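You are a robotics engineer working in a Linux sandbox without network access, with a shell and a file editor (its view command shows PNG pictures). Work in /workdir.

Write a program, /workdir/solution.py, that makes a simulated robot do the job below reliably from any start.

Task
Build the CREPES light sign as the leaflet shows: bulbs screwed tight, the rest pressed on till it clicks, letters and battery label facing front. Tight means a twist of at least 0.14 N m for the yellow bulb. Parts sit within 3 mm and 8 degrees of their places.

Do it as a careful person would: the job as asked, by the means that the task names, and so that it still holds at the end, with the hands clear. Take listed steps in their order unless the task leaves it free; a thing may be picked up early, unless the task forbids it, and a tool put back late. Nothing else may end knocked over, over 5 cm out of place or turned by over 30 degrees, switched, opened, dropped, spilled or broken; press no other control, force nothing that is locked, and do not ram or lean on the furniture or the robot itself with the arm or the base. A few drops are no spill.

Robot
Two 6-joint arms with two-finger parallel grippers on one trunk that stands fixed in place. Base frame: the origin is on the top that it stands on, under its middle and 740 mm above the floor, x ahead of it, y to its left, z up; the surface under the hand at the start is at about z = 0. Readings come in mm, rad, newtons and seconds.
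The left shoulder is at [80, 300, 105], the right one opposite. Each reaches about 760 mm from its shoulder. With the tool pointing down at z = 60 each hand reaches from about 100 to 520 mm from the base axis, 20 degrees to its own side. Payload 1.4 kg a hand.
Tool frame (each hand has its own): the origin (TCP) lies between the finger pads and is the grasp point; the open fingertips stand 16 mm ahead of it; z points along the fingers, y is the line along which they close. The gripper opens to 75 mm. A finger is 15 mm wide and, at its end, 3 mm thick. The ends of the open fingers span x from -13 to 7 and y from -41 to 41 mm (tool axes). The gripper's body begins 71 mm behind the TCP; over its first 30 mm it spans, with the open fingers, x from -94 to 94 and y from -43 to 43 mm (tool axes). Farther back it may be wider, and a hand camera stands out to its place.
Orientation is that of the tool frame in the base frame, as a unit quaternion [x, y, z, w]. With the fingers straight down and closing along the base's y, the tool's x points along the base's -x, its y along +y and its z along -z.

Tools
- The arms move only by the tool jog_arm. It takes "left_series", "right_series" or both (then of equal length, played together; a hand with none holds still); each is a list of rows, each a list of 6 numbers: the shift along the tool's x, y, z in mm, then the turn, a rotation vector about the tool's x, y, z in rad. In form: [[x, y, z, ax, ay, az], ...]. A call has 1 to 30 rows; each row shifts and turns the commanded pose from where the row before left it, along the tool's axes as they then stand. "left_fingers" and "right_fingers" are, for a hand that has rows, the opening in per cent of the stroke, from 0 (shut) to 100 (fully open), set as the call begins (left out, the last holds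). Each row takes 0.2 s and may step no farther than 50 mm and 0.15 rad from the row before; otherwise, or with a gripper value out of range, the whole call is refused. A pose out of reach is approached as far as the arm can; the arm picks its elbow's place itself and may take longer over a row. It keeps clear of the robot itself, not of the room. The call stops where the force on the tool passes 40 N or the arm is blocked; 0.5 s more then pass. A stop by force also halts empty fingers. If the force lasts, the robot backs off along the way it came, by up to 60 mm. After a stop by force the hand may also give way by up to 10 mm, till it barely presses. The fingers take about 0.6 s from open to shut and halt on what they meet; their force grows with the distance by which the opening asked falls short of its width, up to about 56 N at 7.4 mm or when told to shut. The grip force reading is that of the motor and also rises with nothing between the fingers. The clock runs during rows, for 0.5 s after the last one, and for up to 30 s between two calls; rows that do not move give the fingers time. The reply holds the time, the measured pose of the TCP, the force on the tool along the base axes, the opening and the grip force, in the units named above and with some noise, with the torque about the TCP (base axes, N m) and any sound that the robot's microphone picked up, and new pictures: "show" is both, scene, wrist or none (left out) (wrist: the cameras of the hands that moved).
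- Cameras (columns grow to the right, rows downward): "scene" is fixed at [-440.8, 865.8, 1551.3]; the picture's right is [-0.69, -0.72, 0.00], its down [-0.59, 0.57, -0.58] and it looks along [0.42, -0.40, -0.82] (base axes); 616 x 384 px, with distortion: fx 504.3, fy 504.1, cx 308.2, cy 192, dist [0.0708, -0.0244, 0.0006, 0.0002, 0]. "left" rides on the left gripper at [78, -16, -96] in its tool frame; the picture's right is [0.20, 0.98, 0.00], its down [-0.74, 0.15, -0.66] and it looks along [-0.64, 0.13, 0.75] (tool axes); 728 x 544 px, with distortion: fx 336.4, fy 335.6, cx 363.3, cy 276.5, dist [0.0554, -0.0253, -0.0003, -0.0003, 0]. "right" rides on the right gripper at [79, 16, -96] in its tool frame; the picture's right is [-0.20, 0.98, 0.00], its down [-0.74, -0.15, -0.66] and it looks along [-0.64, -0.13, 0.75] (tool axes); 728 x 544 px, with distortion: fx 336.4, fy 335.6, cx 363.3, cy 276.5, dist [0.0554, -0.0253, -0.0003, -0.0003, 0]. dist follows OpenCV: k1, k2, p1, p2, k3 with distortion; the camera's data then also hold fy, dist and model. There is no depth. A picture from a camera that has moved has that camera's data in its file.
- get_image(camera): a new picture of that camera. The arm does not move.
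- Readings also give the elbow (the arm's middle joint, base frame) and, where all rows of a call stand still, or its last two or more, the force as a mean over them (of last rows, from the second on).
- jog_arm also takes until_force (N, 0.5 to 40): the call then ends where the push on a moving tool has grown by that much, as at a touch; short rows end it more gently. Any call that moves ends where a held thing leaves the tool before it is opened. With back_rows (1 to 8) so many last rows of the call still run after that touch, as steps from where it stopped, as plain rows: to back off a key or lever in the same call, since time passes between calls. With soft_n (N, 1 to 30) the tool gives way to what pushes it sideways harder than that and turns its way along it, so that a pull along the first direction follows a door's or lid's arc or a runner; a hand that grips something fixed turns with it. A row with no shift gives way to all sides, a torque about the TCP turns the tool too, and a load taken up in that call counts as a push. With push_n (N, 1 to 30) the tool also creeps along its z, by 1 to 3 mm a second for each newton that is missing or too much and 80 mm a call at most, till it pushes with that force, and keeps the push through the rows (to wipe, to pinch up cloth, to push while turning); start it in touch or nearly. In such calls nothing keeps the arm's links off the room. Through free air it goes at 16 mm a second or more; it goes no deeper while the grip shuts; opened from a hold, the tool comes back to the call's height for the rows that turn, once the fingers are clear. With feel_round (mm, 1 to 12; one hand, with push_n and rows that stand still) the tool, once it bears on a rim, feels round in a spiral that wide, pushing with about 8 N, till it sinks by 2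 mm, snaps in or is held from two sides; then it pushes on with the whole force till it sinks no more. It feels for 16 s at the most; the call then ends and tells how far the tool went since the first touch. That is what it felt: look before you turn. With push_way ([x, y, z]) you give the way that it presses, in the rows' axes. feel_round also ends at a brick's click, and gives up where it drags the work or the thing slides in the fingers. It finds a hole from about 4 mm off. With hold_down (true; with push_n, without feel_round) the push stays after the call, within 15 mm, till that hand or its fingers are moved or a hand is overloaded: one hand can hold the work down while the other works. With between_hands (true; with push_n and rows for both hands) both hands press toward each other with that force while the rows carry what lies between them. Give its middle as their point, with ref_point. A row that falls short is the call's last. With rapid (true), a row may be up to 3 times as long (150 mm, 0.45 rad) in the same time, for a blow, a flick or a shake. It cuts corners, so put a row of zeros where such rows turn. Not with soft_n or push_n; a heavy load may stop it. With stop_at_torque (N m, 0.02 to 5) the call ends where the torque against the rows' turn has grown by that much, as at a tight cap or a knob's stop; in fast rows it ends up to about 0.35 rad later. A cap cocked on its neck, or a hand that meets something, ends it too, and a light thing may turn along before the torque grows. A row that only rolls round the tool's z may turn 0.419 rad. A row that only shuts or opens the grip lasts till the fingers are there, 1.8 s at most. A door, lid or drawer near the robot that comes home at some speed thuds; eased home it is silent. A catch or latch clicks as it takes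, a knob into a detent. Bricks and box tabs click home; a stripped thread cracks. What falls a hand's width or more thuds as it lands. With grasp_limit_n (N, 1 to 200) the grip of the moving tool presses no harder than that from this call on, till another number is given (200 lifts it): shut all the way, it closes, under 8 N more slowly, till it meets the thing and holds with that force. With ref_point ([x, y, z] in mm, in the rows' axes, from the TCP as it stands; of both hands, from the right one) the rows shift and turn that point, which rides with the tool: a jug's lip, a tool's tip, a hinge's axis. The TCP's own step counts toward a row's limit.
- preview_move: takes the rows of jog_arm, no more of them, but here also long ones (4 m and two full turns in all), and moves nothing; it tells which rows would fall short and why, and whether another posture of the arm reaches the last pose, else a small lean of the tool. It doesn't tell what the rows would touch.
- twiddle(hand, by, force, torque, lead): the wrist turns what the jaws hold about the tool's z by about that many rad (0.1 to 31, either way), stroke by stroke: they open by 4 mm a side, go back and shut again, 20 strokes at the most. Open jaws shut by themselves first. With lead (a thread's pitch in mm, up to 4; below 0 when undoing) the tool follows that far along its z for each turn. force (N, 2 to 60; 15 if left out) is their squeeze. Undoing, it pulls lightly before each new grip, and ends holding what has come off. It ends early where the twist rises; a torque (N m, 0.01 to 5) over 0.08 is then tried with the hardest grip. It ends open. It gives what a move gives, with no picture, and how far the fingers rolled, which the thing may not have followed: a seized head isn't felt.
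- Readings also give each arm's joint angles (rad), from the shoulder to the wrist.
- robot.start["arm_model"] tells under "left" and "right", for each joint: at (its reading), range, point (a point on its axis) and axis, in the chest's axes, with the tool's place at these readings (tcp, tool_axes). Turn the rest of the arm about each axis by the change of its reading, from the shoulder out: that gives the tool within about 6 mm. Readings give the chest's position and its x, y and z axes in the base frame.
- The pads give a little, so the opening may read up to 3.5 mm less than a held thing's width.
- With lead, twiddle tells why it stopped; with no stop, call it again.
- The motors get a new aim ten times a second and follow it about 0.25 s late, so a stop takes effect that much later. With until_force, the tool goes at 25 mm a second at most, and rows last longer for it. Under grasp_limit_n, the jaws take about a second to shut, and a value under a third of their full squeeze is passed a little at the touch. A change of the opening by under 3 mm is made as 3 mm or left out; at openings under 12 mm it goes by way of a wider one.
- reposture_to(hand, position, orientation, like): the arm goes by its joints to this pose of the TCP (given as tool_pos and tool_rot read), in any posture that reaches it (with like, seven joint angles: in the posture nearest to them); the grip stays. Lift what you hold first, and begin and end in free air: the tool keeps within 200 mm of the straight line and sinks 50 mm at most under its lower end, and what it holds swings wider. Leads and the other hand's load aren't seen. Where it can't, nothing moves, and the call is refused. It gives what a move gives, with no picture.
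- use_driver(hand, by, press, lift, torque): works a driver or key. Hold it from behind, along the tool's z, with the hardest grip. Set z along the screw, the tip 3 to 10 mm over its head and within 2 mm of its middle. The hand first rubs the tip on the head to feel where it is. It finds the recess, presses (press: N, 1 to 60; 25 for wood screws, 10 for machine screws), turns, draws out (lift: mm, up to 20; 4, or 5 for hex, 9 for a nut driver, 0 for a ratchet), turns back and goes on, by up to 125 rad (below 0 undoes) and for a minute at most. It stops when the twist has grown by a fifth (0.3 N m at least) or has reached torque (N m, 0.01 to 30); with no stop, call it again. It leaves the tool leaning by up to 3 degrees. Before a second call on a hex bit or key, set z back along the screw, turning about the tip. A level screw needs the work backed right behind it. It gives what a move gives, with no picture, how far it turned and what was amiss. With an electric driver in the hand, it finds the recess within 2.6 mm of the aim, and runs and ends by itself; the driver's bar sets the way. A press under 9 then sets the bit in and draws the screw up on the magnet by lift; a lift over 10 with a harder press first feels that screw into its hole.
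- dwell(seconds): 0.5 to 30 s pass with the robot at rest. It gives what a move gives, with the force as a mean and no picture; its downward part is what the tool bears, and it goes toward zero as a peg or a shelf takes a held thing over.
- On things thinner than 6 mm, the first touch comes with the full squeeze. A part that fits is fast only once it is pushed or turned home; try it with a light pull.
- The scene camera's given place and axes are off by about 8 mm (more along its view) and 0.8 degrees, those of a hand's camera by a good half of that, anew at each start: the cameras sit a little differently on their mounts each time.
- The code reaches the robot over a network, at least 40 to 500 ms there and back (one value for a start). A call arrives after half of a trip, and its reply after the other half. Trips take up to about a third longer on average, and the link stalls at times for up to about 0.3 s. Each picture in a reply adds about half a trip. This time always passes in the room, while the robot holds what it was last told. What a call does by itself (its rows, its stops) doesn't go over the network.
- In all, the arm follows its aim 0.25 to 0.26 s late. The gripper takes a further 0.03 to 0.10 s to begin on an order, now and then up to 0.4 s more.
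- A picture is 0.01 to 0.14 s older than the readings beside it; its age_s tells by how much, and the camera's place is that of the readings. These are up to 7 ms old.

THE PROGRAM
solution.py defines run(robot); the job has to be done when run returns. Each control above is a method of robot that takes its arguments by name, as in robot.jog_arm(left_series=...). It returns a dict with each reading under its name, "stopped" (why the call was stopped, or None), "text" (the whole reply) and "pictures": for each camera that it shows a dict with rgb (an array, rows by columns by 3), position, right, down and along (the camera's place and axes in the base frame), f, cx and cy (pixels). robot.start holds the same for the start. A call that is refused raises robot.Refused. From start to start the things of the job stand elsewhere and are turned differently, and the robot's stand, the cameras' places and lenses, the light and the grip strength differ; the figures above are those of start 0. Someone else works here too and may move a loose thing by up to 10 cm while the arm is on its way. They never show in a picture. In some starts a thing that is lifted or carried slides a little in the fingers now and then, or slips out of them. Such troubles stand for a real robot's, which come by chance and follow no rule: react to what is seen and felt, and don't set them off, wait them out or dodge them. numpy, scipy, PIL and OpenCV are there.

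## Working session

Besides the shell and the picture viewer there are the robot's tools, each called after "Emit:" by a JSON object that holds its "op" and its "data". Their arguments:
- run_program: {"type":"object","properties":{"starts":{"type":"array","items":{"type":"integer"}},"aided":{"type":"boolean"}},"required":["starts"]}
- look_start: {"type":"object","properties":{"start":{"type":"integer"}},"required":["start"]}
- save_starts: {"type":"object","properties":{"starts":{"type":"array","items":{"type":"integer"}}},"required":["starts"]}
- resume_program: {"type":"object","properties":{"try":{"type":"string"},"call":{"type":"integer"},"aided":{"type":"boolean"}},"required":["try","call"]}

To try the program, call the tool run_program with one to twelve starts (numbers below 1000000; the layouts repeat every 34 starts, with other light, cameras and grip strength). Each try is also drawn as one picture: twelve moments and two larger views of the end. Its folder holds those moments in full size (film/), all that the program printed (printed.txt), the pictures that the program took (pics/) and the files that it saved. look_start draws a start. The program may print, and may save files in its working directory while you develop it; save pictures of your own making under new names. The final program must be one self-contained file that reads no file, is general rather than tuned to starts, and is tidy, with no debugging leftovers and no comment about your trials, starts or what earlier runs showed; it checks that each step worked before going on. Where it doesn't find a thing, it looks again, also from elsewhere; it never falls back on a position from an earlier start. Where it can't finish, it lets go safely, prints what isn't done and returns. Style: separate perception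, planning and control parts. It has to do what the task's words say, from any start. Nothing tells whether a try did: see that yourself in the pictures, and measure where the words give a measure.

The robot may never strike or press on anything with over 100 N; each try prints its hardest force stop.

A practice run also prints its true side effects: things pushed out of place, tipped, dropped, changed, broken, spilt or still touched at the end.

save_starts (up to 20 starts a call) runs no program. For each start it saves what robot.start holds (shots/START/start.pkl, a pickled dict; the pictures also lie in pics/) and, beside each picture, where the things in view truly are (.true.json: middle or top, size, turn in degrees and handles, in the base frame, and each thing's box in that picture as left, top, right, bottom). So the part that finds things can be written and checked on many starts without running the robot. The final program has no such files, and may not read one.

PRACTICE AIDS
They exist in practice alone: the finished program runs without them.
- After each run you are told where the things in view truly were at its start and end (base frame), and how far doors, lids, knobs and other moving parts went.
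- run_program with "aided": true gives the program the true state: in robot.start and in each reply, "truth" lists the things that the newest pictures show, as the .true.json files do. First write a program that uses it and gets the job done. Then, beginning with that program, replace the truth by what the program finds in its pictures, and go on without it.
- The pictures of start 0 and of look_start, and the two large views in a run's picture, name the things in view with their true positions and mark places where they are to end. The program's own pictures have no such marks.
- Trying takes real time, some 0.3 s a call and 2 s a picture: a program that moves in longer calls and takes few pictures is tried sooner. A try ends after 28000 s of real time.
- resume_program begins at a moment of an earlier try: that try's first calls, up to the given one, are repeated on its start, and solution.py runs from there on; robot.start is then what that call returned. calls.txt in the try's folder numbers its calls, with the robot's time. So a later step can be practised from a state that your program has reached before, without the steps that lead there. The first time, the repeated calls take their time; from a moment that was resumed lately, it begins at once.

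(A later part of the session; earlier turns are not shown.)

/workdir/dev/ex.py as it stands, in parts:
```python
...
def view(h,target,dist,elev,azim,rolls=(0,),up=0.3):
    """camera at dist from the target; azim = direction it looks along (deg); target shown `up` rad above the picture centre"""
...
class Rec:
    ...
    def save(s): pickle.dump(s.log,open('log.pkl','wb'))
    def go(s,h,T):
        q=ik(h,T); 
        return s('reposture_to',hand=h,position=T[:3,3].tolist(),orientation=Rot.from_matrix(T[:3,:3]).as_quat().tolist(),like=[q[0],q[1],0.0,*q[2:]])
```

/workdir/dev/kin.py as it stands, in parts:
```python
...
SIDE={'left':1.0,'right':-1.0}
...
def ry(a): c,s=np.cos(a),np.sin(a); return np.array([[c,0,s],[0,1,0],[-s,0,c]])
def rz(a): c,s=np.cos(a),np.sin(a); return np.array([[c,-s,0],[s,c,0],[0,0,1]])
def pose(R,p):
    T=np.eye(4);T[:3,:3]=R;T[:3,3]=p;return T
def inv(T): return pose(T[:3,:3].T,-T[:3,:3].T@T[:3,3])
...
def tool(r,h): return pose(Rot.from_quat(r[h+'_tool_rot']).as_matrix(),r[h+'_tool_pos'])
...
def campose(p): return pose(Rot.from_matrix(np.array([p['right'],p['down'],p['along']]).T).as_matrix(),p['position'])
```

View /workdir/pics/a.png

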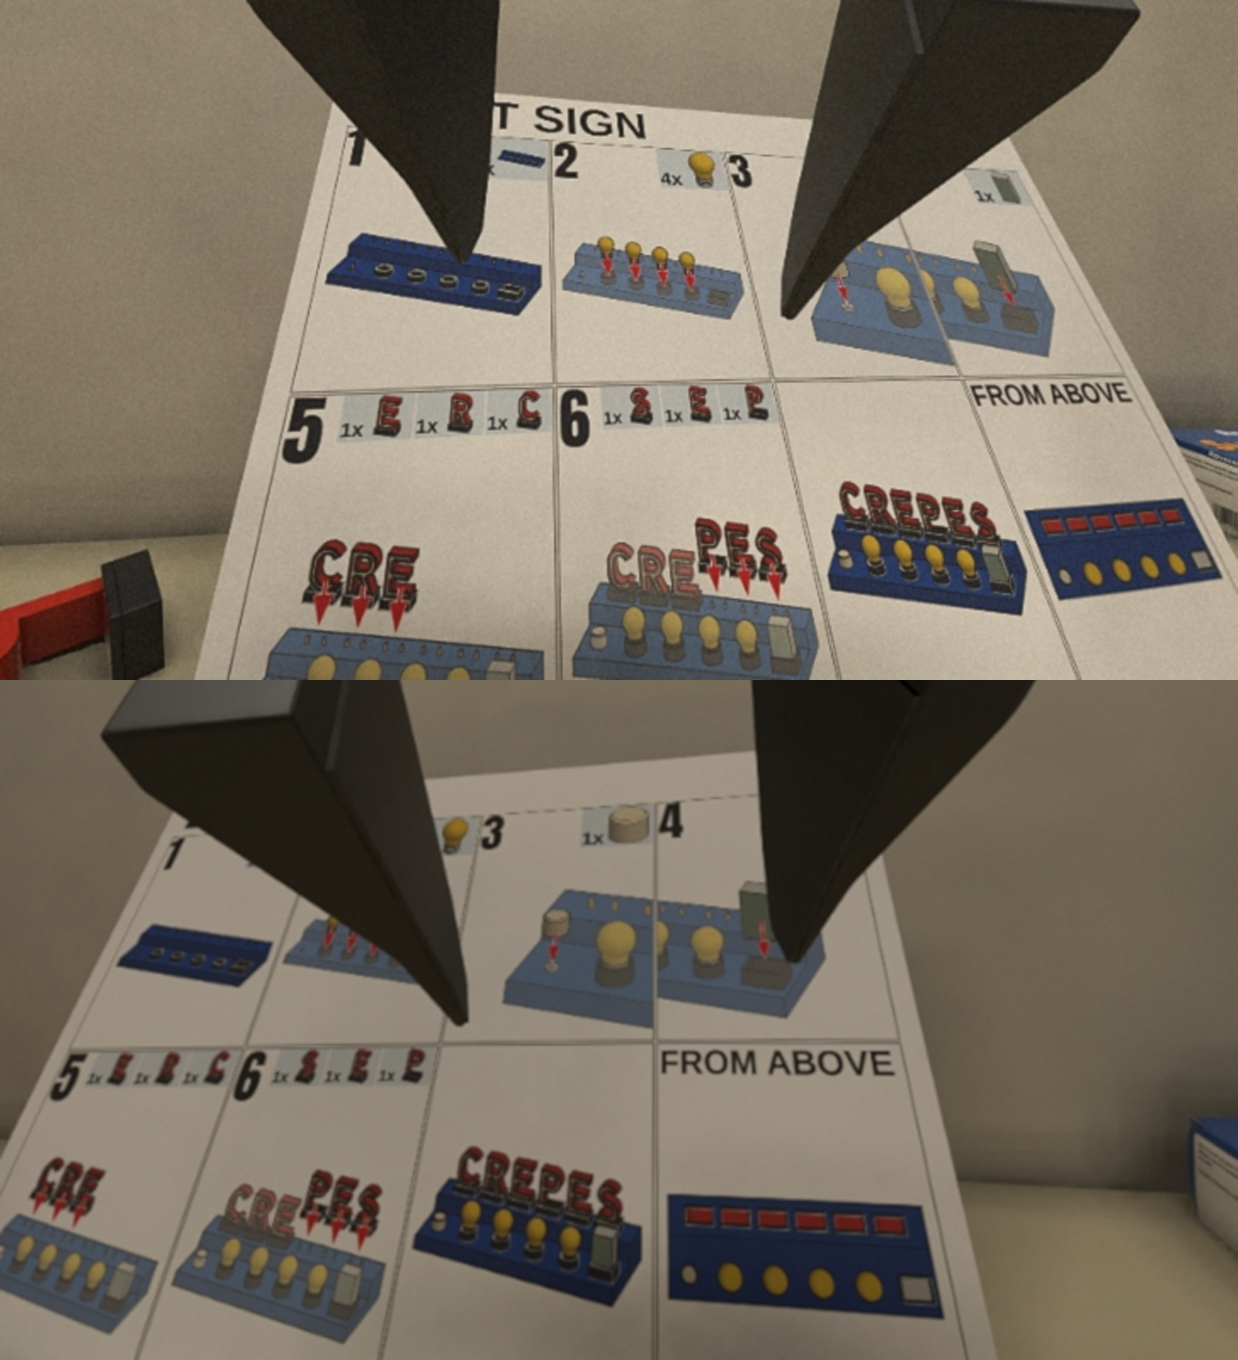

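```bash
cd /workdir
cat > solution.py <<'EOF'
import sys; sys.path.insert(0,'/workdir/dev')
from ex import *
def run(robot):
    R=Rec(robot)
    def shot(h,t,d,e,a,up=0.25,rolls=(0,)):
        m,T,r=view(h,t,d,e,a,up=up,rolls=rolls)
        print(h,t,round(m,2),T[:3,3],len(R.log))
        if m<0.01 or T[2,3]<95: return
        try: o=R.go(h,T)
        except robot.Refused as x: print(x); return
        R('dwell',seconds=0.5)
        o=R('get_image',camera=h)
    home=lambda h:R.go(h,pose(tool(robot.start,h)[:3,:3],[380,300*SIDE[h],150]))
    try:
        h='left'
        for t,d,e,a in [([412,0,40],340,50,-20),([412,60,40],300,60,0),([412,140,40],200,55,0),([412,140,40],200,50,-50),([412,60,40],190,40,0),([412,100,40],220,65,-30),([412,100,40],240,45,-80),
             ([206,420,13],200,60,60),([295,247,13],200,60,0),([258,320,13],200,60,0),([257,51,13],200,60,-50),([476,276,13],200,60,0),([548,410,13],220,50,10)]:
            shot(h,t,d,e,a)
        home(h); h='right'
        for t,d,e,a in [([412,0,40],340,50,20),([412,-60,40],300,60,0),([412,-140,40],200,55,0),([412,-140,40],200,50,50),([412,-60,40],190,40,0),([380,-170,40],180,68,10),([412,-100,40],240,45,80),
             ([434,-332,40],200,55,0),([433,-470,11],200,55,-20),([561,-120,14],220,50,20)]:
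            shot(h,t,d,e,a)
        home(h)
        # look at the other gripper
        R.go('left',pose(ry(np.pi)@rz(0),[330,100,150]))
        for t,d,e,a in [([350,100,210],300,5,90),([350,100,210],300,10,60)]: shot('right',t,d,e,a)
        R.go('left',pose(ry(np.pi)@rz(1.4),[330,100,150]))
        for t,d,e,a in [([350,100,210],300,5,90)]: shot('right',t,d,e,a)
        R.go('left',pose(ry(np.pi)@rz(-1.4),[330,100,150]))
        R('get_image',camera='right')
    finally: R.save()
EOF
```

```text
(no output)
```

Emit:
{"op": "run_program", "data": {"starts": [13], "aided": true}}

```text
start 13: the program ran to its end; ended at 54 s after 48 calls; force stops 0; side effects: none; picture: runs/004_start13/film.png
truly, at the start (base frame, mm): sign base middle [412.0, 0.0, 37.0], turned -90.0 degrees; yellow bulb middle [406.0, -286.0, 37.0], turned -103.0 degrees; yellow bulb middle [480.0, -304.0, 37.0], turned -103.0 degrees; yellow bulb middle [389.0, -360.0, 37.0], turned -103.0 degrees; yellow bulb middle [463.0, -378.0, 37.0], turned -103.0 degrees; dimmer knob middle [433.0, -470.0, 11.0], turned -72.0 degrees; battery pack middle [561.0, -120.0, 14.0], turned -5.0 degrees; letter c block middle [548.0, 410.0, 13.0], turned -108.0 degrees; letter r block middle [476.0, 276.0, 13.0], turned -144.0 degrees; letter e block middle [206.0, 420.0, 13.0], turned -28.0 degrees; letter p block middle [295.0, 247.0, 13.0], turned 167.0 degrees; letter e block middle [258.0, 320.0, 13.0], turned -96.0 degrees; letter s block middle [257.0, 51.0, 13.0], turned -119.0 degrees; bulb block middle [434.0, -332.0, 11.0], turned -103.0 degrees; leaflet middle [717.0, 14.0, 133.0], turned -88.0 degrees; coffee jar middle [757.0, 520.0, 82.0], turned -96.0 degrees
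truly, at the end (base frame, mm): sign base middle [412.0, 0.0, 37.0], turned -90.0 degrees; yellow bulb middle [406.0, -286.0, 37.0], turned -103.0 degrees; yellow bulb middle [480.0, -304.0, 37.0], turned -103.0 degrees; yellow bulb middle [389.0, -360.0, 37.0], turned -103.0 degrees; yellow bulb middle [463.0, -378.0, 37.0], turned -103.0 degrees; dimmer knob middle [433.0, -470.0, 11.0], turned -72.0 degrees; battery pack middle [561.0, -120.0, 14.0], turned -5.0 degrees; letter c block middle [548.0, 410.0, 13.0], turned -108.0 degrees; letter r block middle [476.0, 276.0, 13.0], turned -144.0 degrees; letter e block middle [206.0, 420.0, 13.0], turned -28.0 degrees; letter p block middle [295.0, 247.0, 13.0], turned 167.0 degrees; letter e block middle [258.0, 320.0, 13.0], turned -96.0 degrees; letter s block middle [257.0, 51.0, 13.0], turned -119.0 degrees; bulb block middle [434.0, -332.0, 11.0], turned -103.0 degrees; leaflet middle [717.0, 14.0, 133.0], turned -88.0 degrees
left [412, 0, 40] -0.1 [300.143  40.836 225.21 ] 1
left [412, 60, 40] -0.43 [346.892  60.116 208.433] 1
left [412, 140, 40] 0.27 [389.818 140.116 120.203] 1
left [412, 140, 40] 0.4 [393.392 162.357 117.964] 4
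left [412, 60, 40] 0.55 [377.476  60.116 105.301] 7
left [412, 100, 40] -0.16 [397.881 108.286 140.962] 10
left [412, 100, 40] 0.26 [400.991 163.103 143.417] 10
left [206, 420, 13] 0.35 [198.346 406.974  94.831] 13
left [295, 247, 13] 0.39 [279.892 247.116  94.831] 13
left [258, 320, 13] 0.36 [242.892 320.116  94.831] 13
left [257, 51, 13] 0.36 [247.378  62.648  94.831] 13
left [476, 276, 13] 0.17 [460.892 276.116  94.831] 13
left [548, 410, 13] 0.24 [506.673 402.831 106.285] 13
right [412, 0, 40] -0.1 [300.971 -40.322 225.435] 17
right [412, -60, 40] -9 [347.871 -59.917 208.488] 17
right [412, -140, 40] 0.26 [ 390.788 -139.917  120.343] 17
right [412, -140, 40] 0.4 [ 393.852 -161.498  118.188] 20
right [412, -60, 40] 0.55 [378.377 -59.917 105.687] 23
right [380, -170, 40] 0.07 [ 384.808 -169.068  104.512] 26
right [412, -100, 40] 0.26 [ 400.956 -162.152  143.723] 29
right [434, -332, 40] 0.3 [ 412.788 -331.917  120.343] 32
right [433, -470, 11] 0.36 [ 413.096 -462.667   91.343] 35
right [561, -120, 14] -9 [ 522.454 -133.941  107.509] 35
right [350, 100, 210] 0.43 [349.917 -74.801 254.109] 37
right [350, 100, 210] 0.73 [264.782 -47.435 269.176] 40
right [350, 100, 210] 0.43 [349.917 -74.801 254.109] 44
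```

```bash
cd /workdir; cat > dev/mont.py <<'EOF'
import cv2,numpy as np,sys
def mont(ims,cols,out='/workdir/pics/a.png',scale=1.0,labels=None):
    o=[]
    for i,m in enumerate(ims):
        if isinstance(m,str): lab=m.split('/')[-1]; m=cv2.imread(m)
        else: lab=labels[i] if labels else ''
        if scale!=1: m=cv2.resize(m,None,fx=scale,fy=scale,interpolation=cv2.INTER_AREA if scale<1 else cv2.INTER_CUBIC)
        m=np.ascontiguousarray(m); cv2.putText(m,str(lab),(3,12),0,0.45,(0,255,255),1); o.append(m)
    H=max(m.shape[0] for m in o);W=max(m.shape[1] for m in o)
    o=[cv2.copyMakeBorder(m,0,H-m.shape[0],0,W-m.shape[1],0) for m in o]
    while len(o)%cols:o.append(o[0]*0)
    cv2.imwrite(out,np.vstack([np.hstack(o[i:i+cols]) for i in range(0,len(o),cols)]))
if __name__=='__main__':
    mont(sys.argv[3:],int(sys.argv[1]),scale=float(sys.argv[2]))
EOF
ls runs/004_start13/pics/*.png | tr '\n' ' '; cd runs/004_start13/pics; python3 ../../../dev/mont.py 2 1 003_left.png 009_left.png 019_right.png 028_right.png
```

```text
runs/004_start13/pics/000_left.png runs/004_start13/pics/000_right.png runs/004_start13/pics/000_scene.png runs/004_start13/pics/003_left.png runs/004_start13/pics/007_left.png runs/004_start13/pics/010_left.png runs/004_start13/pics/014_left.png runs/004_start13/pics/017_left.png runs/004_start13/pics/022_right.png runs/004_start13/pics/026_right.png runs/004_start13/pics/029_right.png runs/004_start13/pics/033_right.png runs/004_start13/pics/037_right.png runs/004_start13/pics/040_right.png runs/004_start13/pics/046_right.png runs/004_start13/pics/050_right.png runs/004_start13/pics/054_right.png runs/004_start13/pics/057_right.png [ WARN:0@0.023] global loadsave.cpp:275 findDecoder imread_('009_left.png'): can't open/read file: check file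 path/integrity
Traceback (most recent call last):
  File "/workdir/runs/004_start13/pics/../../../dev/mont.py", line 14, in <module>
    mont(sys.argv[3:],int(sys.argv[1]),scale=float(sys.argv[2]))
    ~~~~^^^^^^^^^^^^^^^^^^^^^^^^^^^^^^^^^^^^^^^^^^^^^^^^^^^^^^^^
  File "/workdir/runs/004_start13/pics/../../../dev/mont.py", line 8, in mont
    m=np.ascontiguousarray(m); cv2.putText(m,str(lab),(3,12),0,0.45,(0,255,255),1); o.append(m)
                               ~~~~~~~~~~~^^^^^^^^^^^^^^^^^^^^^^^^^^^^^^^^^^^^^^^^
cv2.error: OpenCV(4.12.0) :-1: error: (-5:Bad argument) in function 'putText'
> Overload resolution failed:
>  - img data type = object is not supported
>  - Expected Ptr<cv::UMat> for argument 'img'
```

View /workdir/pics/a.png

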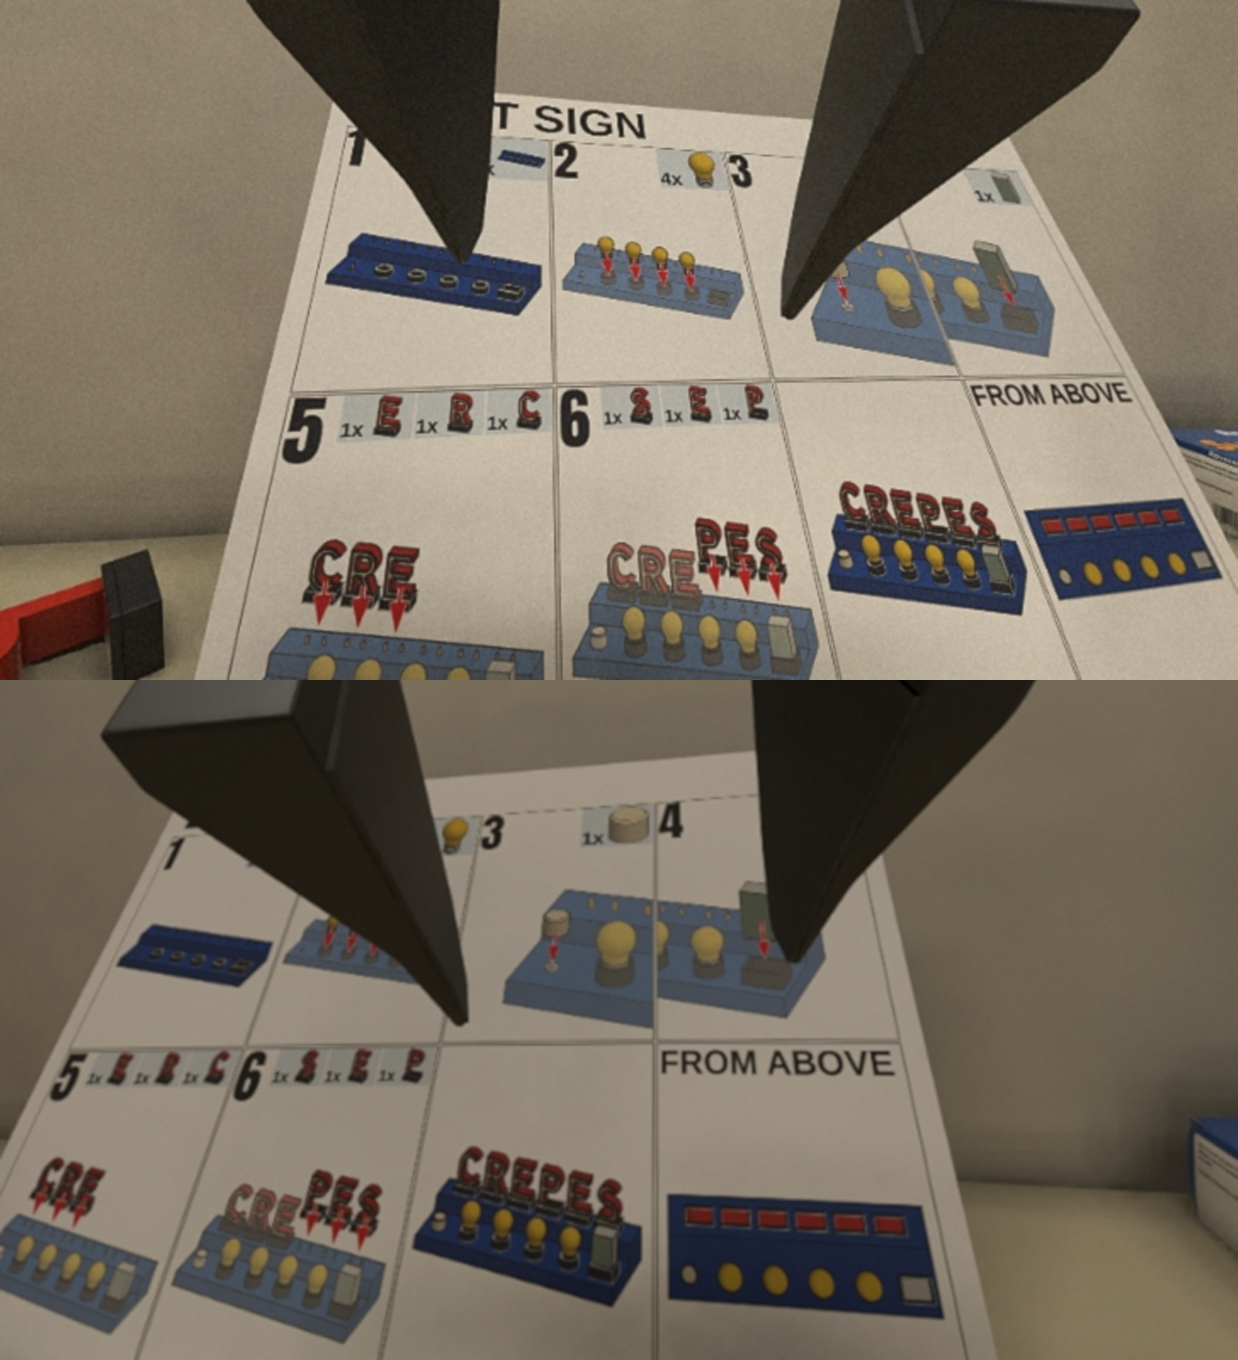

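```bash
cd /workdir/runs/004_start13/pics; python3 ../../../dev/mont.py 2 1 003_left.png 014_left.png 022_right.png 033_right.png
```

```text
(no output)
```

View /workdir/pics/a.png

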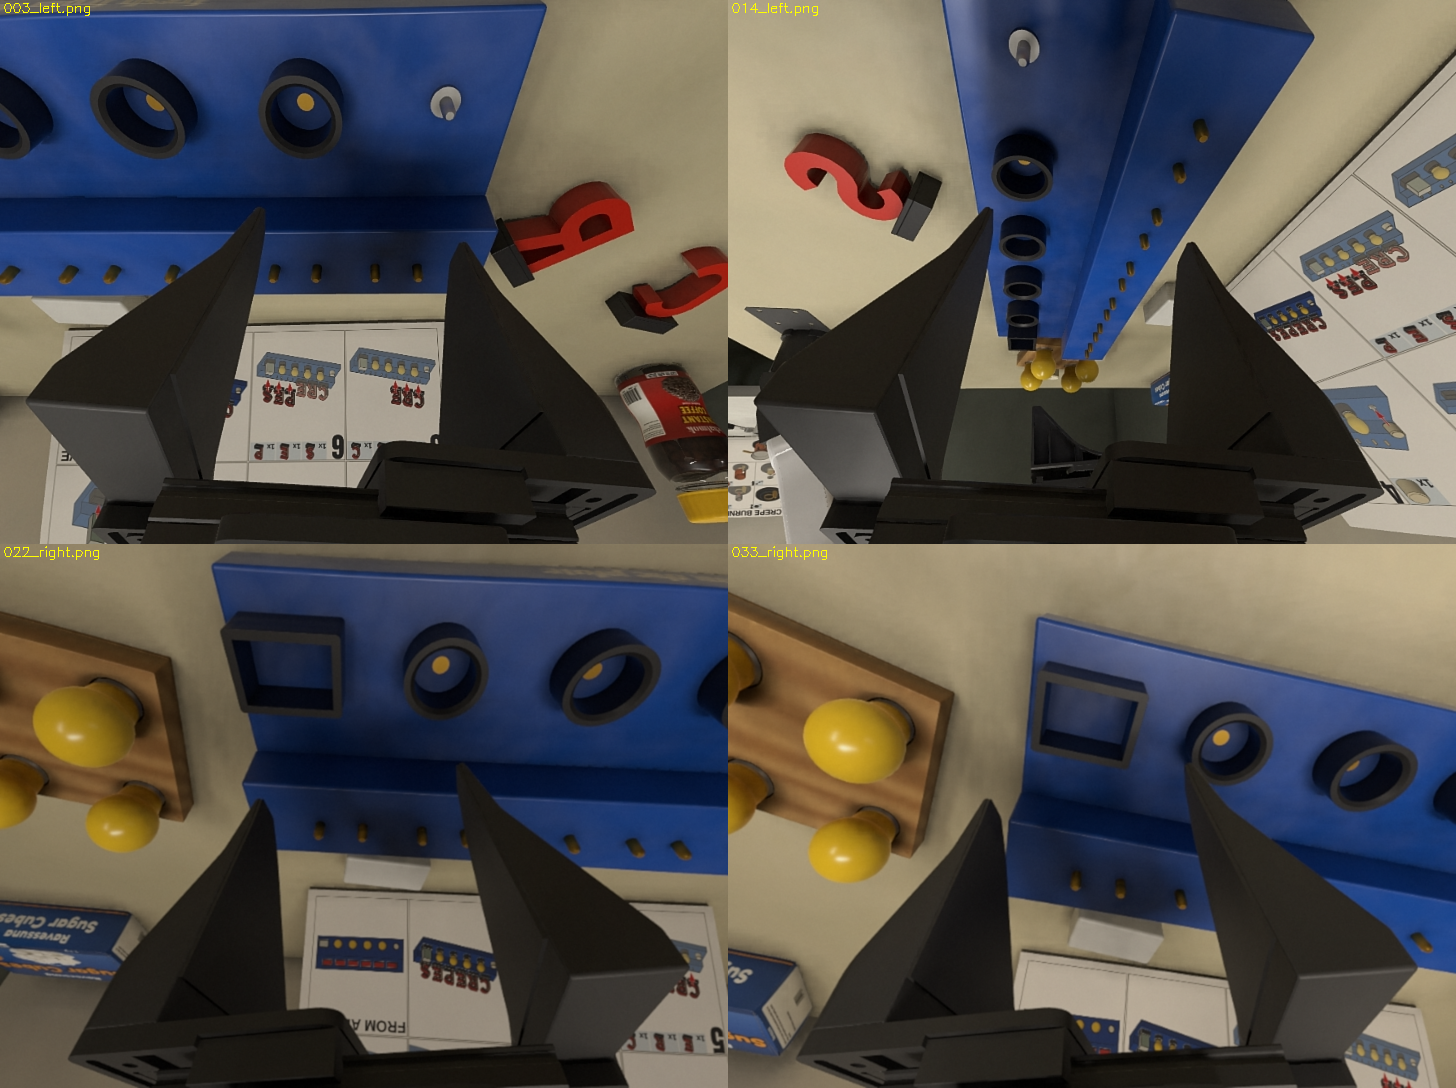

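```bash
cd /workdir/runs/004_start13/pics; python3 - <<'EOF'
import sys; sys.path.insert(0,'/workdir/dev')
from mont import *
a=[np.uint8(255*(cv2.imread(f)[20:400,150:580][::-1,::-1]/255.)**0.55) for f in ['046_right.png','050_right.png','054_right.png','057_right.png']]
mont(a,2,scale=1.4)
EOF
```

```text
(no output)
```

View /workdir/pics/a.png

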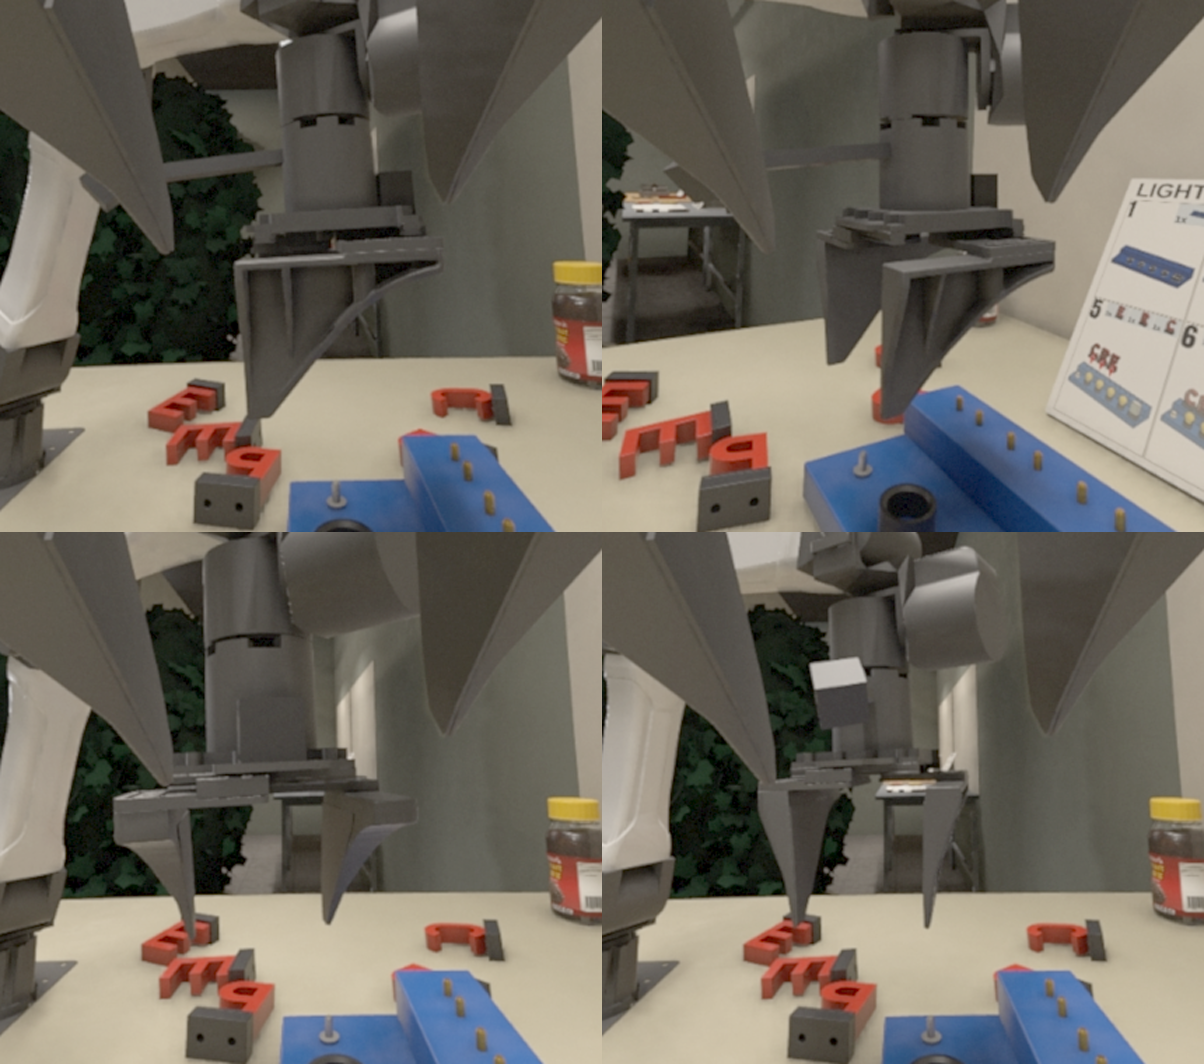

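```bash
cd /workdir/runs/004_start13/pics; python3 - <<'EOF'
import sys; sys.path.insert(0,'/workdir/dev')
from mont import *
a=[cv2.imread(f)[0:330,100:640] for f in ['017_left.png','037_right.png','040_right.png','000_left.png']]
mont(a,2,scale=1.1)
EOF
python3 - <<'EOF'
import pickle,sys
sys.path.insert(0,'/workdir/dev')
from ex import *
L=pickle.load(open('/workdir/runs/004_start13/log.pkl','rb'))
print(L[3][2]['truth'])
print(L[0][2]['truth'][:2] if 'truth' in L[0][2] else None)
EOF
```

```text
[{'name': 'sign base', 'centre': [412.0, 0.0, 37.0], 'size': [420.0, 150.0, 73.0], 'yaw': -90.0, 'tilt': 0, 'foot_top_z': [0.0, 73.0]}, {'name': 'yellow bulb', 'centre': [406.0, -286.0, 37.0], 'size': [39.0, 39.0, 66.0], 'yaw': -103.0, 'tilt': 0, 'foot_top_z': [4.0, 70.0]}, {'name': 'yellow bulb', 'centre': [480.0, -304.0, 37.0], 'size': [39.0, 39.0, 66.0], 'yaw': -103.0, 'tilt': 0, 'foot_top_z': [4.0, 70.0]}, {'name': 'yellow bulb', 'centre': [389.0, -360.0, 37.0], 'size': [39.0, 39.0, 66.0], 'yaw': -103.0, 'tilt': 0, 'foot_top_z': [4.0, 70.0]}, {'name': 'yellow bulb', 'centre': [463.0, -378.0, 37.0], 'size': [39.0, 39.0, 66.0], 'yaw': -103.0, 'tilt': 0, 'foot_top_z': [4.0, 70.0]}, {'name': 'dimmer knob', 'centre': [433.0, -470.0, 11.0], 'size': [28.0, 28.0, 21.0], 'yaw': -72.0, 'tilt': 0, 'foot_top_z': [0.0, 21.0]}, {'name': 'battery pack', 'centre': [561.0, -120.0, 14.0], 'size': [40.0, 28.0, 75.0], 'yaw': -5.0, 'tilt': 90, 'foot_top_z': [0.0, 28.0]}, {'name': 'letter c block', 'centre': [548.0, 410.0, 13.0], 'size': [50.0, 30.0, 87.0], 'yaw': -108.0, 'tilt': 94, 'foot_top_z': [-5.0, 31.0]}, {'name': 'letter r block', 'centre': [476.0, 276.0, 13.0], 'size': [50.0, 30.0, 87.0], 'yaw': -144.0, 'tilt': 94, 'foot_top_z': [-5.0, 31.0]}, {'name': 'letter e block', 'centre': [206.0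, 420.0, 13.0], 'size': [50.0, 30.0, 87.0], 'yaw': -28.0, 'tilt': 94, 'foot_top_z': [-5.0, 31.0]}, {'name': 'letter p block', 'centre': [295.0, 247.0, 13.0], 'size': [50.0, 30.0, 87.0], 'yaw': 167.0, 'tilt': 94, 'foot_top_z': [-5.0, 31.0]}, {'name': 'letter e block', 'centre': [258.0, 320.0, 13.0], 'size': [50.0, 30.0, 87.0], 'yaw': -96.0, 'tilt': 94, 'foot_top_z': [-5.0, 31.0]}, {'name': 'letter s block', 'centre': [257.0, 51.0, 13.0], 'size': [50.0, 30.0, 87.0], 'yaw': -119.0, 'tilt': 94, 'foot_top_z': [-5.0, 31.0]}, {'name': 'bulb block', 'centre': [434.0, -332.0, 11.0], 'size': [124.0, 124.0, 22.0], 'yaw': -103.0, 'tilt': 0, 'foot_top_z': [0.0, 22.0]}, {'name': 'leaflet', 'centre': [717.0, 14.0, 133.0], 'size': [420.0, 193.0, 265.0], 'yaw': -88.0, 'tilt': 0, 'foot_top_z': [0.0, 265.0]}, {'name': 'sugar box', 'centre': [757.0, -520.0, 27.0], 'size': [170.0, 112.0, 54.0], 'yaw': -95.0, 'tilt': 0, 'foot_top_z': [0.0, 54.0]}]
[{'name': 'sign base', 'centre': [412.0, 0.0, 37.0], 'size': [420.0, 150.0, 73.0], 'yaw': -90.0, 'tilt': 0, 'foot_top_z': [0.0, 73.0]}, {'name': 'yellow bulb', 'centre': [406.0, -286.0, 37.0], 'size': [39.0, 39.0, 66.0], 'yaw': -103.0, 'tilt': 0, 'foot_top_z': [4.0, 70.0]}]
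```

View /workdir/pics/a.png

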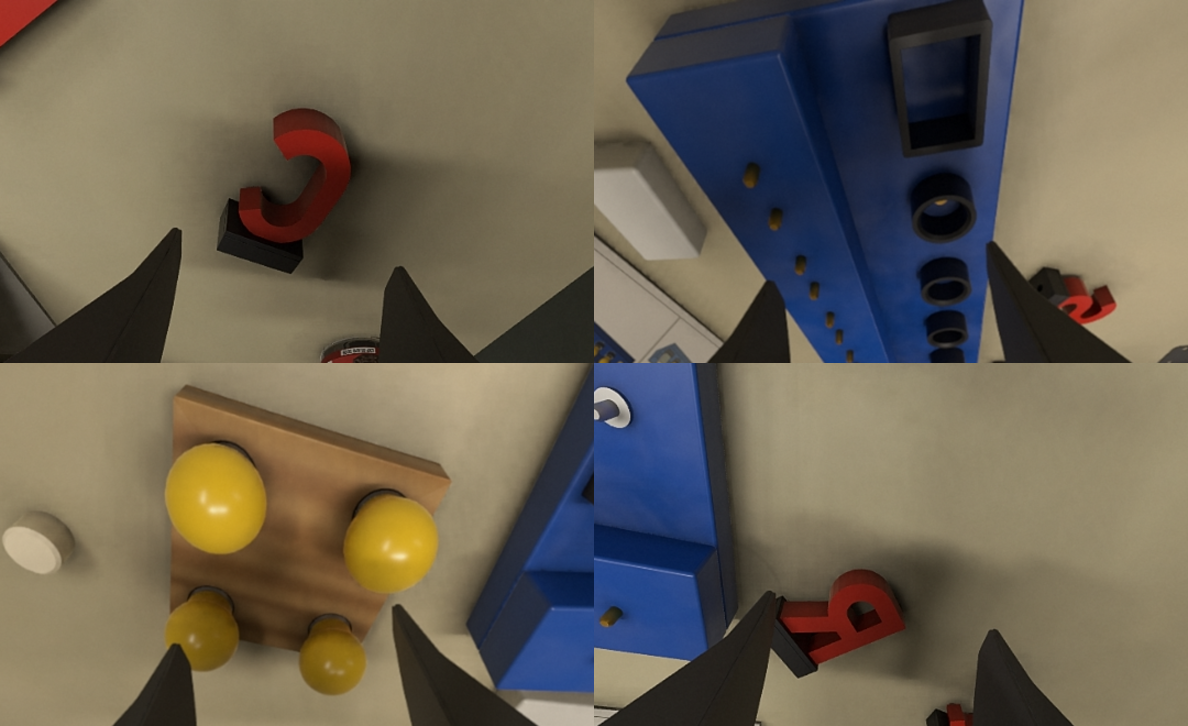

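```bash
cd /workdir; cat > dev/ba0.py <<'EOF'
import sys,json; sys.path.insert(0,'/workdir/dev')
from ex import *
import cv2
from scipy.optimize import least_squares
D='runs/004_start13/pics/'
P0=dict(h1=30,h2=60,ys=15,s0=-105,sp=70,sy=-35,sh=50,kx=-175,ky=-35,kh=45,pp=60,pd=25,py=45,bx=175,by=-35,bw=25,bd=20,bh=50)
def pts(p):
    g=type('g',(),p)
    peg=lambda i:((((i-1)//2)-2.5)*g.pp+(-.5 if i%2 else .5)*g.pd,g.py,73)
    gold=lambda i:(g.s0+g.sp*(i-1),g.sy,g.h1+1); rim=lambda i:(g.s0+g.sp*(i-1),g.sy,g.sh)
    fr=lambda a,b:(g.bx+a*g.bw,g.by+b*g.bd,g.bh)
    return {'003_left':[((-210,-75,g.h1),(546,5)),((-210,g.ys,g.h1),(487,196)),((-210,g.ys,g.h2),(495,232)),((-210,75,g.h2),(484,293)),(gold(1),(305,102)),(gold(2),(155,102)),(rim(1),(300,117)),((g.kx,g.ky,g.h1+1),(446,103)),((g.kx,g.ky,g.kh),(450,116)),(peg(1),(418,278)),(peg(2),(376,278)),(peg(3),(316,278)),(peg(4),(273,278)),(peg(7),(110,279)),(peg(8),(65,279))],
    '014_left':[((-210,75,g.h2),(585,37)),((-210,g.ys,g.h2),(445,12)),((g.kx,g.ky,g.h1+1),(295,46)),((g.kx,g.ky,g.kh),(294,63)),(peg(1),(475,138)),(peg(2),(453,179)),(peg(3),(430,222)),(peg(4),(418,247)),((210,-75,g.h1),(269,336)),((210,75,g.h2),(375,359)),((210,g.ys,g.h2),(336,358)),(rim(1),(295,178)),(rim(2),(294,244)),(rim(3),(294,287)),(rim(4),(294,319))],
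    '022_right':[((210,-75,g.h1),(213,21)),((210,g.ys,g.h1),(258,205)),((210,g.ys,g.h2),(245,241)),(gold(4),(441,121)),(gold(3),(593,127)),(rim(4),(446,136)),(peg(12),(319,292)),(peg(11),(362,294)),(peg(10),(425,297)),(fr(1,-1),(222,81)),(fr(-1,-1),(344,88)),(fr(-1,1),(341,172)),(fr(1,1),(242,168))],
    '033_right':[((210,-75,g.h1),(309,74)),((210,g.ys,g.h1),(290,249)),((210,g.ys,g.h2),(286,276)),((210,75,g.h2),(280,353)),(gold(4),(493,193)),(peg(12),(348,342)),(peg(11),(393,350)),(peg(10),(454,361)),(fr(1,-1),(312,125)),(fr(-1,-1),(419,148)),(fr(-1,1),(405,224)),(fr(1,1),(303,206))]}
names=list(pts(P0)); J={n:json.load(open(D+n+'.json')) for n in names}
B=pose(rz(-np.pi/2),[412,0,0])
def res(x):
    p=dict(zip(P0,x[:len(P0)]));r=[]
    for i,(n,l) in enumerate(pts(p).items()):
        d=x[len(P0)+6*i:][:6];j=J[n]
        C=campose(j)@pose(Rot.from_rotvec(d[3:]).as_matrix(),d[:3]); M=inv(C)@B
        X=np.array([a for a,b in l])@M[:3,:3].T+M[:3,3]
        u=cv2.projectPoints(X,np.zeros(3),np.zeros(3),np.array([[j['f'],0,j['cx']],[0,j['fy'],j['cy']],[0,0,1]]),np.array(j['dist'],float))[0][:,0]
        r+=list((u-[b for a,b in l]).ravel())
    return np.array(r)
s=least_squares(res,np.r_[list(P0.values()),np.zeros(24)],loss='soft_l1',x_scale='jac')
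print({k:round(float(v),1) for k,v in zip(P0,s.x)});print(np.abs(s.fun).mean(),np.abs(s.fun).max())
d=s.x[len(P0):].reshape(-1,6);d[:,3:]*=57.3;print(d)
EOF
python3 dev/ba0.py
```

```text
{'h1': 31.8, 'h2': 62.2, 'ys': 16.5, 's0': -108.3, 'sp': 72.4, 'sy': -40.3, 'sh': 47.4, 'kx': -176.3, 'ky': -39.5, 'kh': 47.4, 'pp': 62.5, 'pd': 26.1, 'py': 45.9, 'bx': 180.0, 'by': -40.8, 'bw': 24.3, 'bd': 18.7, 'bh': 52.8}
0.8373019946959881 12.151048978206745
[[ 0.611  1.796  3.036 -1.264 -0.761  0.329]
 [ 0.099  3.078  2.513 -0.563  0.625  2.228]
 [-3.553  3.123  4.111  1.709 -0.332 -2.955]
 [-1.839  5.831  2.06   1.976 -0.884 -2.098]]
```

```bash
cd /workdir
cat > solution.py <<'EOF'
import sys; sys.path.insert(0,'/workdir/dev')
from ex import *
def run(robot):
    R=Rec(robot); rng=np.random.default_rng(1)
    b=[t for t in robot.start['truth'] if t['name']=='sign base'][0]
    B=pose(rz(np.radians(b['yaw'])),[*b['centre'][:2],0])
    home=lambda h:R.go(h,pose(tool(robot.start,h)[:3,:3],[330,300*SIDE[h],160]))
    try:
        for h in SIDE:
            home(h); n=0
            while n<16:
                t=(B@[rng.uniform(-190,190),rng.uniform(-50,20),40,1])[:3]
                m,T,r=view(h,t,rng.uniform(190,270),rng.uniform(35,80),rng.uniform(-130,130),up=0.3,rolls=(rng.uniform(-40,40),))
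                if m<0.05 or T[2,3]<130 or T[0,3]>470 or T[2,2]>-0.5 or T[1,3]*SIDE[h]<-60: continue
                try: R.go(h,T)
                except robot.Refused as x: print(x); continue
                R('dwell',seconds=0.5); R('get_image',camera=h); n+=1
            m,T,r=view(h,(B@[-100*SIDE[h],-30,40,1])[:3],210,58,0)
            R.go(h,T); o=R('dwell',seconds=0.5); R('get_image',camera=h);T0=tool(o,h);cmd=np.zeros(6)
            if h=='left':
              for ax in range(6):
                for s in [1,1,1,1,-1,-1,-1,-1,-1,-1,1,1]:
                    row=np.zeros(6);row[ax]=s*(1 if ax<3 else 0.01);cmd+=row
                    o=R('jog_arm',**{h+'_series':[row.tolist()]})
                    E=inv(T0)@tool(o,h)
                    print(ax,round(cmd[ax],2),E[:3,3].round(1),(Rot.from_matrix(E[:3,:3]).as_rotvec()*100).round(1),o[h+'_wrist_force'])
            for g in [60,30,0,100]:
                o=R('jog_arm',**{h+'_series':[[0]*6]*4,h+'_fingers':g,'show':'wrist'}); print(g,o[h+'_finger_gap'],o[h+'_finger_force'])
            home(h)
    finally: R.save()
EOF
```

```text
(no output)
```

Emit:
{"op": "run_program", "data": {"starts": [13], "aided": true}}

```text
start 13: the program ran to its end; ended at 215 s after 186 calls; force stops 0; side effects: none; picture: runs/005_start13/film.png
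truly, at the start (base frame, mm): sign base middle [412.0, 0.0, 37.0], turned -90.0 degrees; yellow bulb middle [406.0, -286.0, 37.0], turned -103.0 degrees; yellow bulb middle [480.0, -304.0, 37.0], turned -103.0 degrees; yellow bulb middle [389.0, -360.0, 37.0], turned -103.0 degrees; yellow bulb middle [463.0, -378.0, 37.0], turned -103.0 degrees; dimmer knob middle [433.0, -470.0, 11.0], turned -72.0 degrees; battery pack middle [561.0, -120.0, 14.0], turned -5.0 degrees; letter c block middle [548.0, 410.0, 13.0], turned -108.0 degrees; letter r block middle [476.0, 276.0, 13.0], turned -144.0 degrees; letter e block middle [206.0, 420.0, 13.0], turned -28.0 degrees; letter p block middle [295.0, 247.0, 13.0], turned 167.0 degrees; letter e block middle [258.0, 320.0, 13.0], turned -96.0 degrees; letter s block middle [257.0, 51.0, 13.0], turned -119.0 degrees; bulb block middle [434.0, -332.0, 11.0], turned -103.0 degrees; leaflet middle [717.0, 14.0, 133.0], turned -88.0 degrees; coffee jar middle [757.0, 520.0, 82.0], turned -96.0 degrees
truly, at the end (base frame, mm): sign base middle [412.0, 0.0, 37.0], turned -90.0 degrees; yellow bulb middle [406.0, -286.0, 37.0], turned -103.0 degrees; yellow bulb middle [480.0, -304.0, 37.0], turned -103.0 degrees; yellow bulb middle [389.0, -360.0, 37.0], turned -103.0 degrees; yellow bulb middle [463.0, -378.0, 37.0], turned -103.0 degrees; dimmer knob middle [433.0, -470.0, 11.0], turned -72.0 degrees; battery pack middle [561.0, -120.0, 14.0], turned -5.0 degrees; letter c block middle [548.0, 410.0, 13.0], turned -108.0 degrees; letter r block middle [476.0, 276.0, 13.0], turned -144.0 degrees; letter e block middle [206.0, 420.0, 13.0], turned -28.0 degrees; letter p block middle [295.0, 247.0, 13.0], turned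 167.0 degrees; letter e block middle [258.0, 320.0, 13.0], turned -96.0 degrees; letter s block middle [257.0, 51.0, 13.0], turned -119.0 degrees; bulb block middle [434.0, -332.0, 11.0], turned -103.0 degrees
[-0.7, 0.1, -0.7]
2 0.0 [ 0.8 -0.3 -0.7] [ 0.2 -0.2 -0. ] [-1.2, -0.2, -0.6]
2 -1.0 [ 0.7  0.3 -2.1] [-0.  -0.2 -0.2] [-1.5, 0.5, -0.2]
2 -2.0 [ 1.   0.1 -2.4] [-0.   0.  -0.2] [-1.9, 1.4, -2.3]
2 -1.0 [ 0.9  0.  -2.2] [-0.   0.  -0.2] [-1.3, 0.4, -0.5]
2 0.0 [ 1.4  0.8 -1.2] [ 0.   0.2 -0.2] [0.4, -1.1, 0.2]
3 0.01 [ 1.7  1.3 -1. ] [ 0.4  0.6 -0.6] [0.7, -1.6, 0.3]
3 0.02 [ 1.8  0.6 -0.6] [ 1.5  0.8 -0.1] [1.5, -1.0, 1.1]
3 0.03 [ 1.   0.8 -0.2] [ 2.2  0.6 -0.8] [-1.7, 1.7, -1.2]
3 0.04 [ 0.7  1.  -0.3] [ 3.4  0.4 -0.4] [1.4, -2.1, 0.4]
3 0.03 [ 0.6  0.4 -0.6] [ 3.4  0.2 -0.4] [-1.3, 1.2, -1.3]
3 0.02 [ 1.  -0.2 -0.6] [ 3.   0.1 -0. ] [0.9, 0.6, 0.3]
3 0.01 [ 1.  -0.4 -0.9] [1.4 0.3 0.1] [-1.8, 1.5, -1.3]
3 -0.0 [ 0.3  0.1 -1. ] [ 0.4  0.2 -0.4] [-1.2, 1.7, -1.0]
3 -0.01 [ 0.7 -0.1 -1.5] [0. 0. 0.] [0.7, 0.1, 1.5]
3 -0.02 [ 0.2  0.2 -1.8] [-1.4  0.3 -0.5] [-0.7, 1.2, -0.5]
3 -0.01 [ 1.8  0.4 -0.5] [-1.4  0.8 -0.5] [1.4, -1.5, 0.3]
3 -0.0 [ 2.   0.9 -0.2] [-0.6  0.9 -1. ] [-0.7, 1.1, -0.2]
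4 0.01 [ 0.6  0.1 -0.9] [ 0.1  0.8 -0.4] [-1.5, 1.9, -0.2]
4 0.02 [ 0.3  0.4 -1.5] [-0.3  1.2 -0.4] [-2.5, 1.4, -0.4]
4 0.03 [ 0.4  0.6 -1. ] [-0.1  3.  -0.8] [-2.4, 0.7, -1.2]
4 0.04 [ 0.3  0.4 -1.2] [-0.6  4.1 -0.7] [-1.6, 1.0, -0.7]
4 0.03 [ 1.7 -0.  -0.5] [-0.3  3.7 -0.6] [2.4, -1.5, 1.5]
4 0.02 [ 2.1 -0.5  0.4] [-0.1  2.8 -0.4] [1.7, -1.9, 0.7]
4 0.01 [ 1.9 -0.4 -0.1] [ 0.4  1.8 -0.4] [2.6, -1.0, 0.3]
4 -0.0 [ 2.1 -0.6 -0.4] [-0.1  0.8 -0.2] [1.6, -0.7, 0.5]
4 -0.01 [ 2.2 -0.5 -0.7] [ 0.4 -0.  -0.2] [1.3, -1.0, 0.9]
4 -0.02 [ 2.2 -0.1 -0.5] [-0.2 -1.4 -0.2] [2.1, -1.3, -0.1]
4 -0.01 [ 0.3 -0.2 -1. ] [ 0.1 -1.  -0.2] [-2.1, 1.3, -0.5]
4 -0.0 [ 0.7  0.7 -1.1] [-0.3 -0.4 -0.4] [-2.4, 1.7, -1.6]
5 0.01 [ 0.6 -0.  -0.8] [-0.4  0.2  0. ] [1.7, 0.4, 0.4]
5 0.02 [1.6 0.8 0.1] [-0.5  0.4  1.2] [0.8, -0.8, 1.1]
5 0.03 [ 1.5 -0.2 -0.6] [-0.4  0.4  1.7] [0.0, 0.0, -0.6]
5 0.04 [ 1.5  0.2 -0.7] [-0.4  0.2  2.6] [0.5, -0.7, 0.1]
5 0.03 [ 1.4  0.5 -0.6] [-0.4  0.2  2.6] [0.3, 0.2, 0.2]
5 0.02 [ 1.3  0.4 -0.6] [-0.2  0.4  2. ] [1.5, -0.1, 0.6]
5 0.01 [ 1.3  0.7 -0.6] [-0.2  0.6  1.4] [0.4, -0.9, 0.0]
5 -0.0 [ 1.5  0.6 -0.2] [-0.1  0.8  0.2] [2.1, -0.5, 0.2]
5 -0.01 [2.6 0.5 0.6] [-0.2  0.6 -1.2] [0.6, -1.0, 0.6]
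5 -0.02 [ 0.8  0.  -1.1] [ 0.1  0.2 -1.6] [-2.1, 1.3, -1.4]
5 -0.01 [ 1.3 -0.3 -0.7] [ 0.1  0.2 -1.6] [1.3, -0.7, 0.3]
5 -0.0 [ 1.6 -0.1 -0.3] [ 0.1  0.2 -1.2] [-0.2, -0.2, 0.6]
60 45.0 0.1
30 23.1 0.0
0 0.0 41.2
100 74.7 0.1
60 45.0 0.1
30 23.1 0.0
0 0.0 40.3
100 74.7 0.0
```

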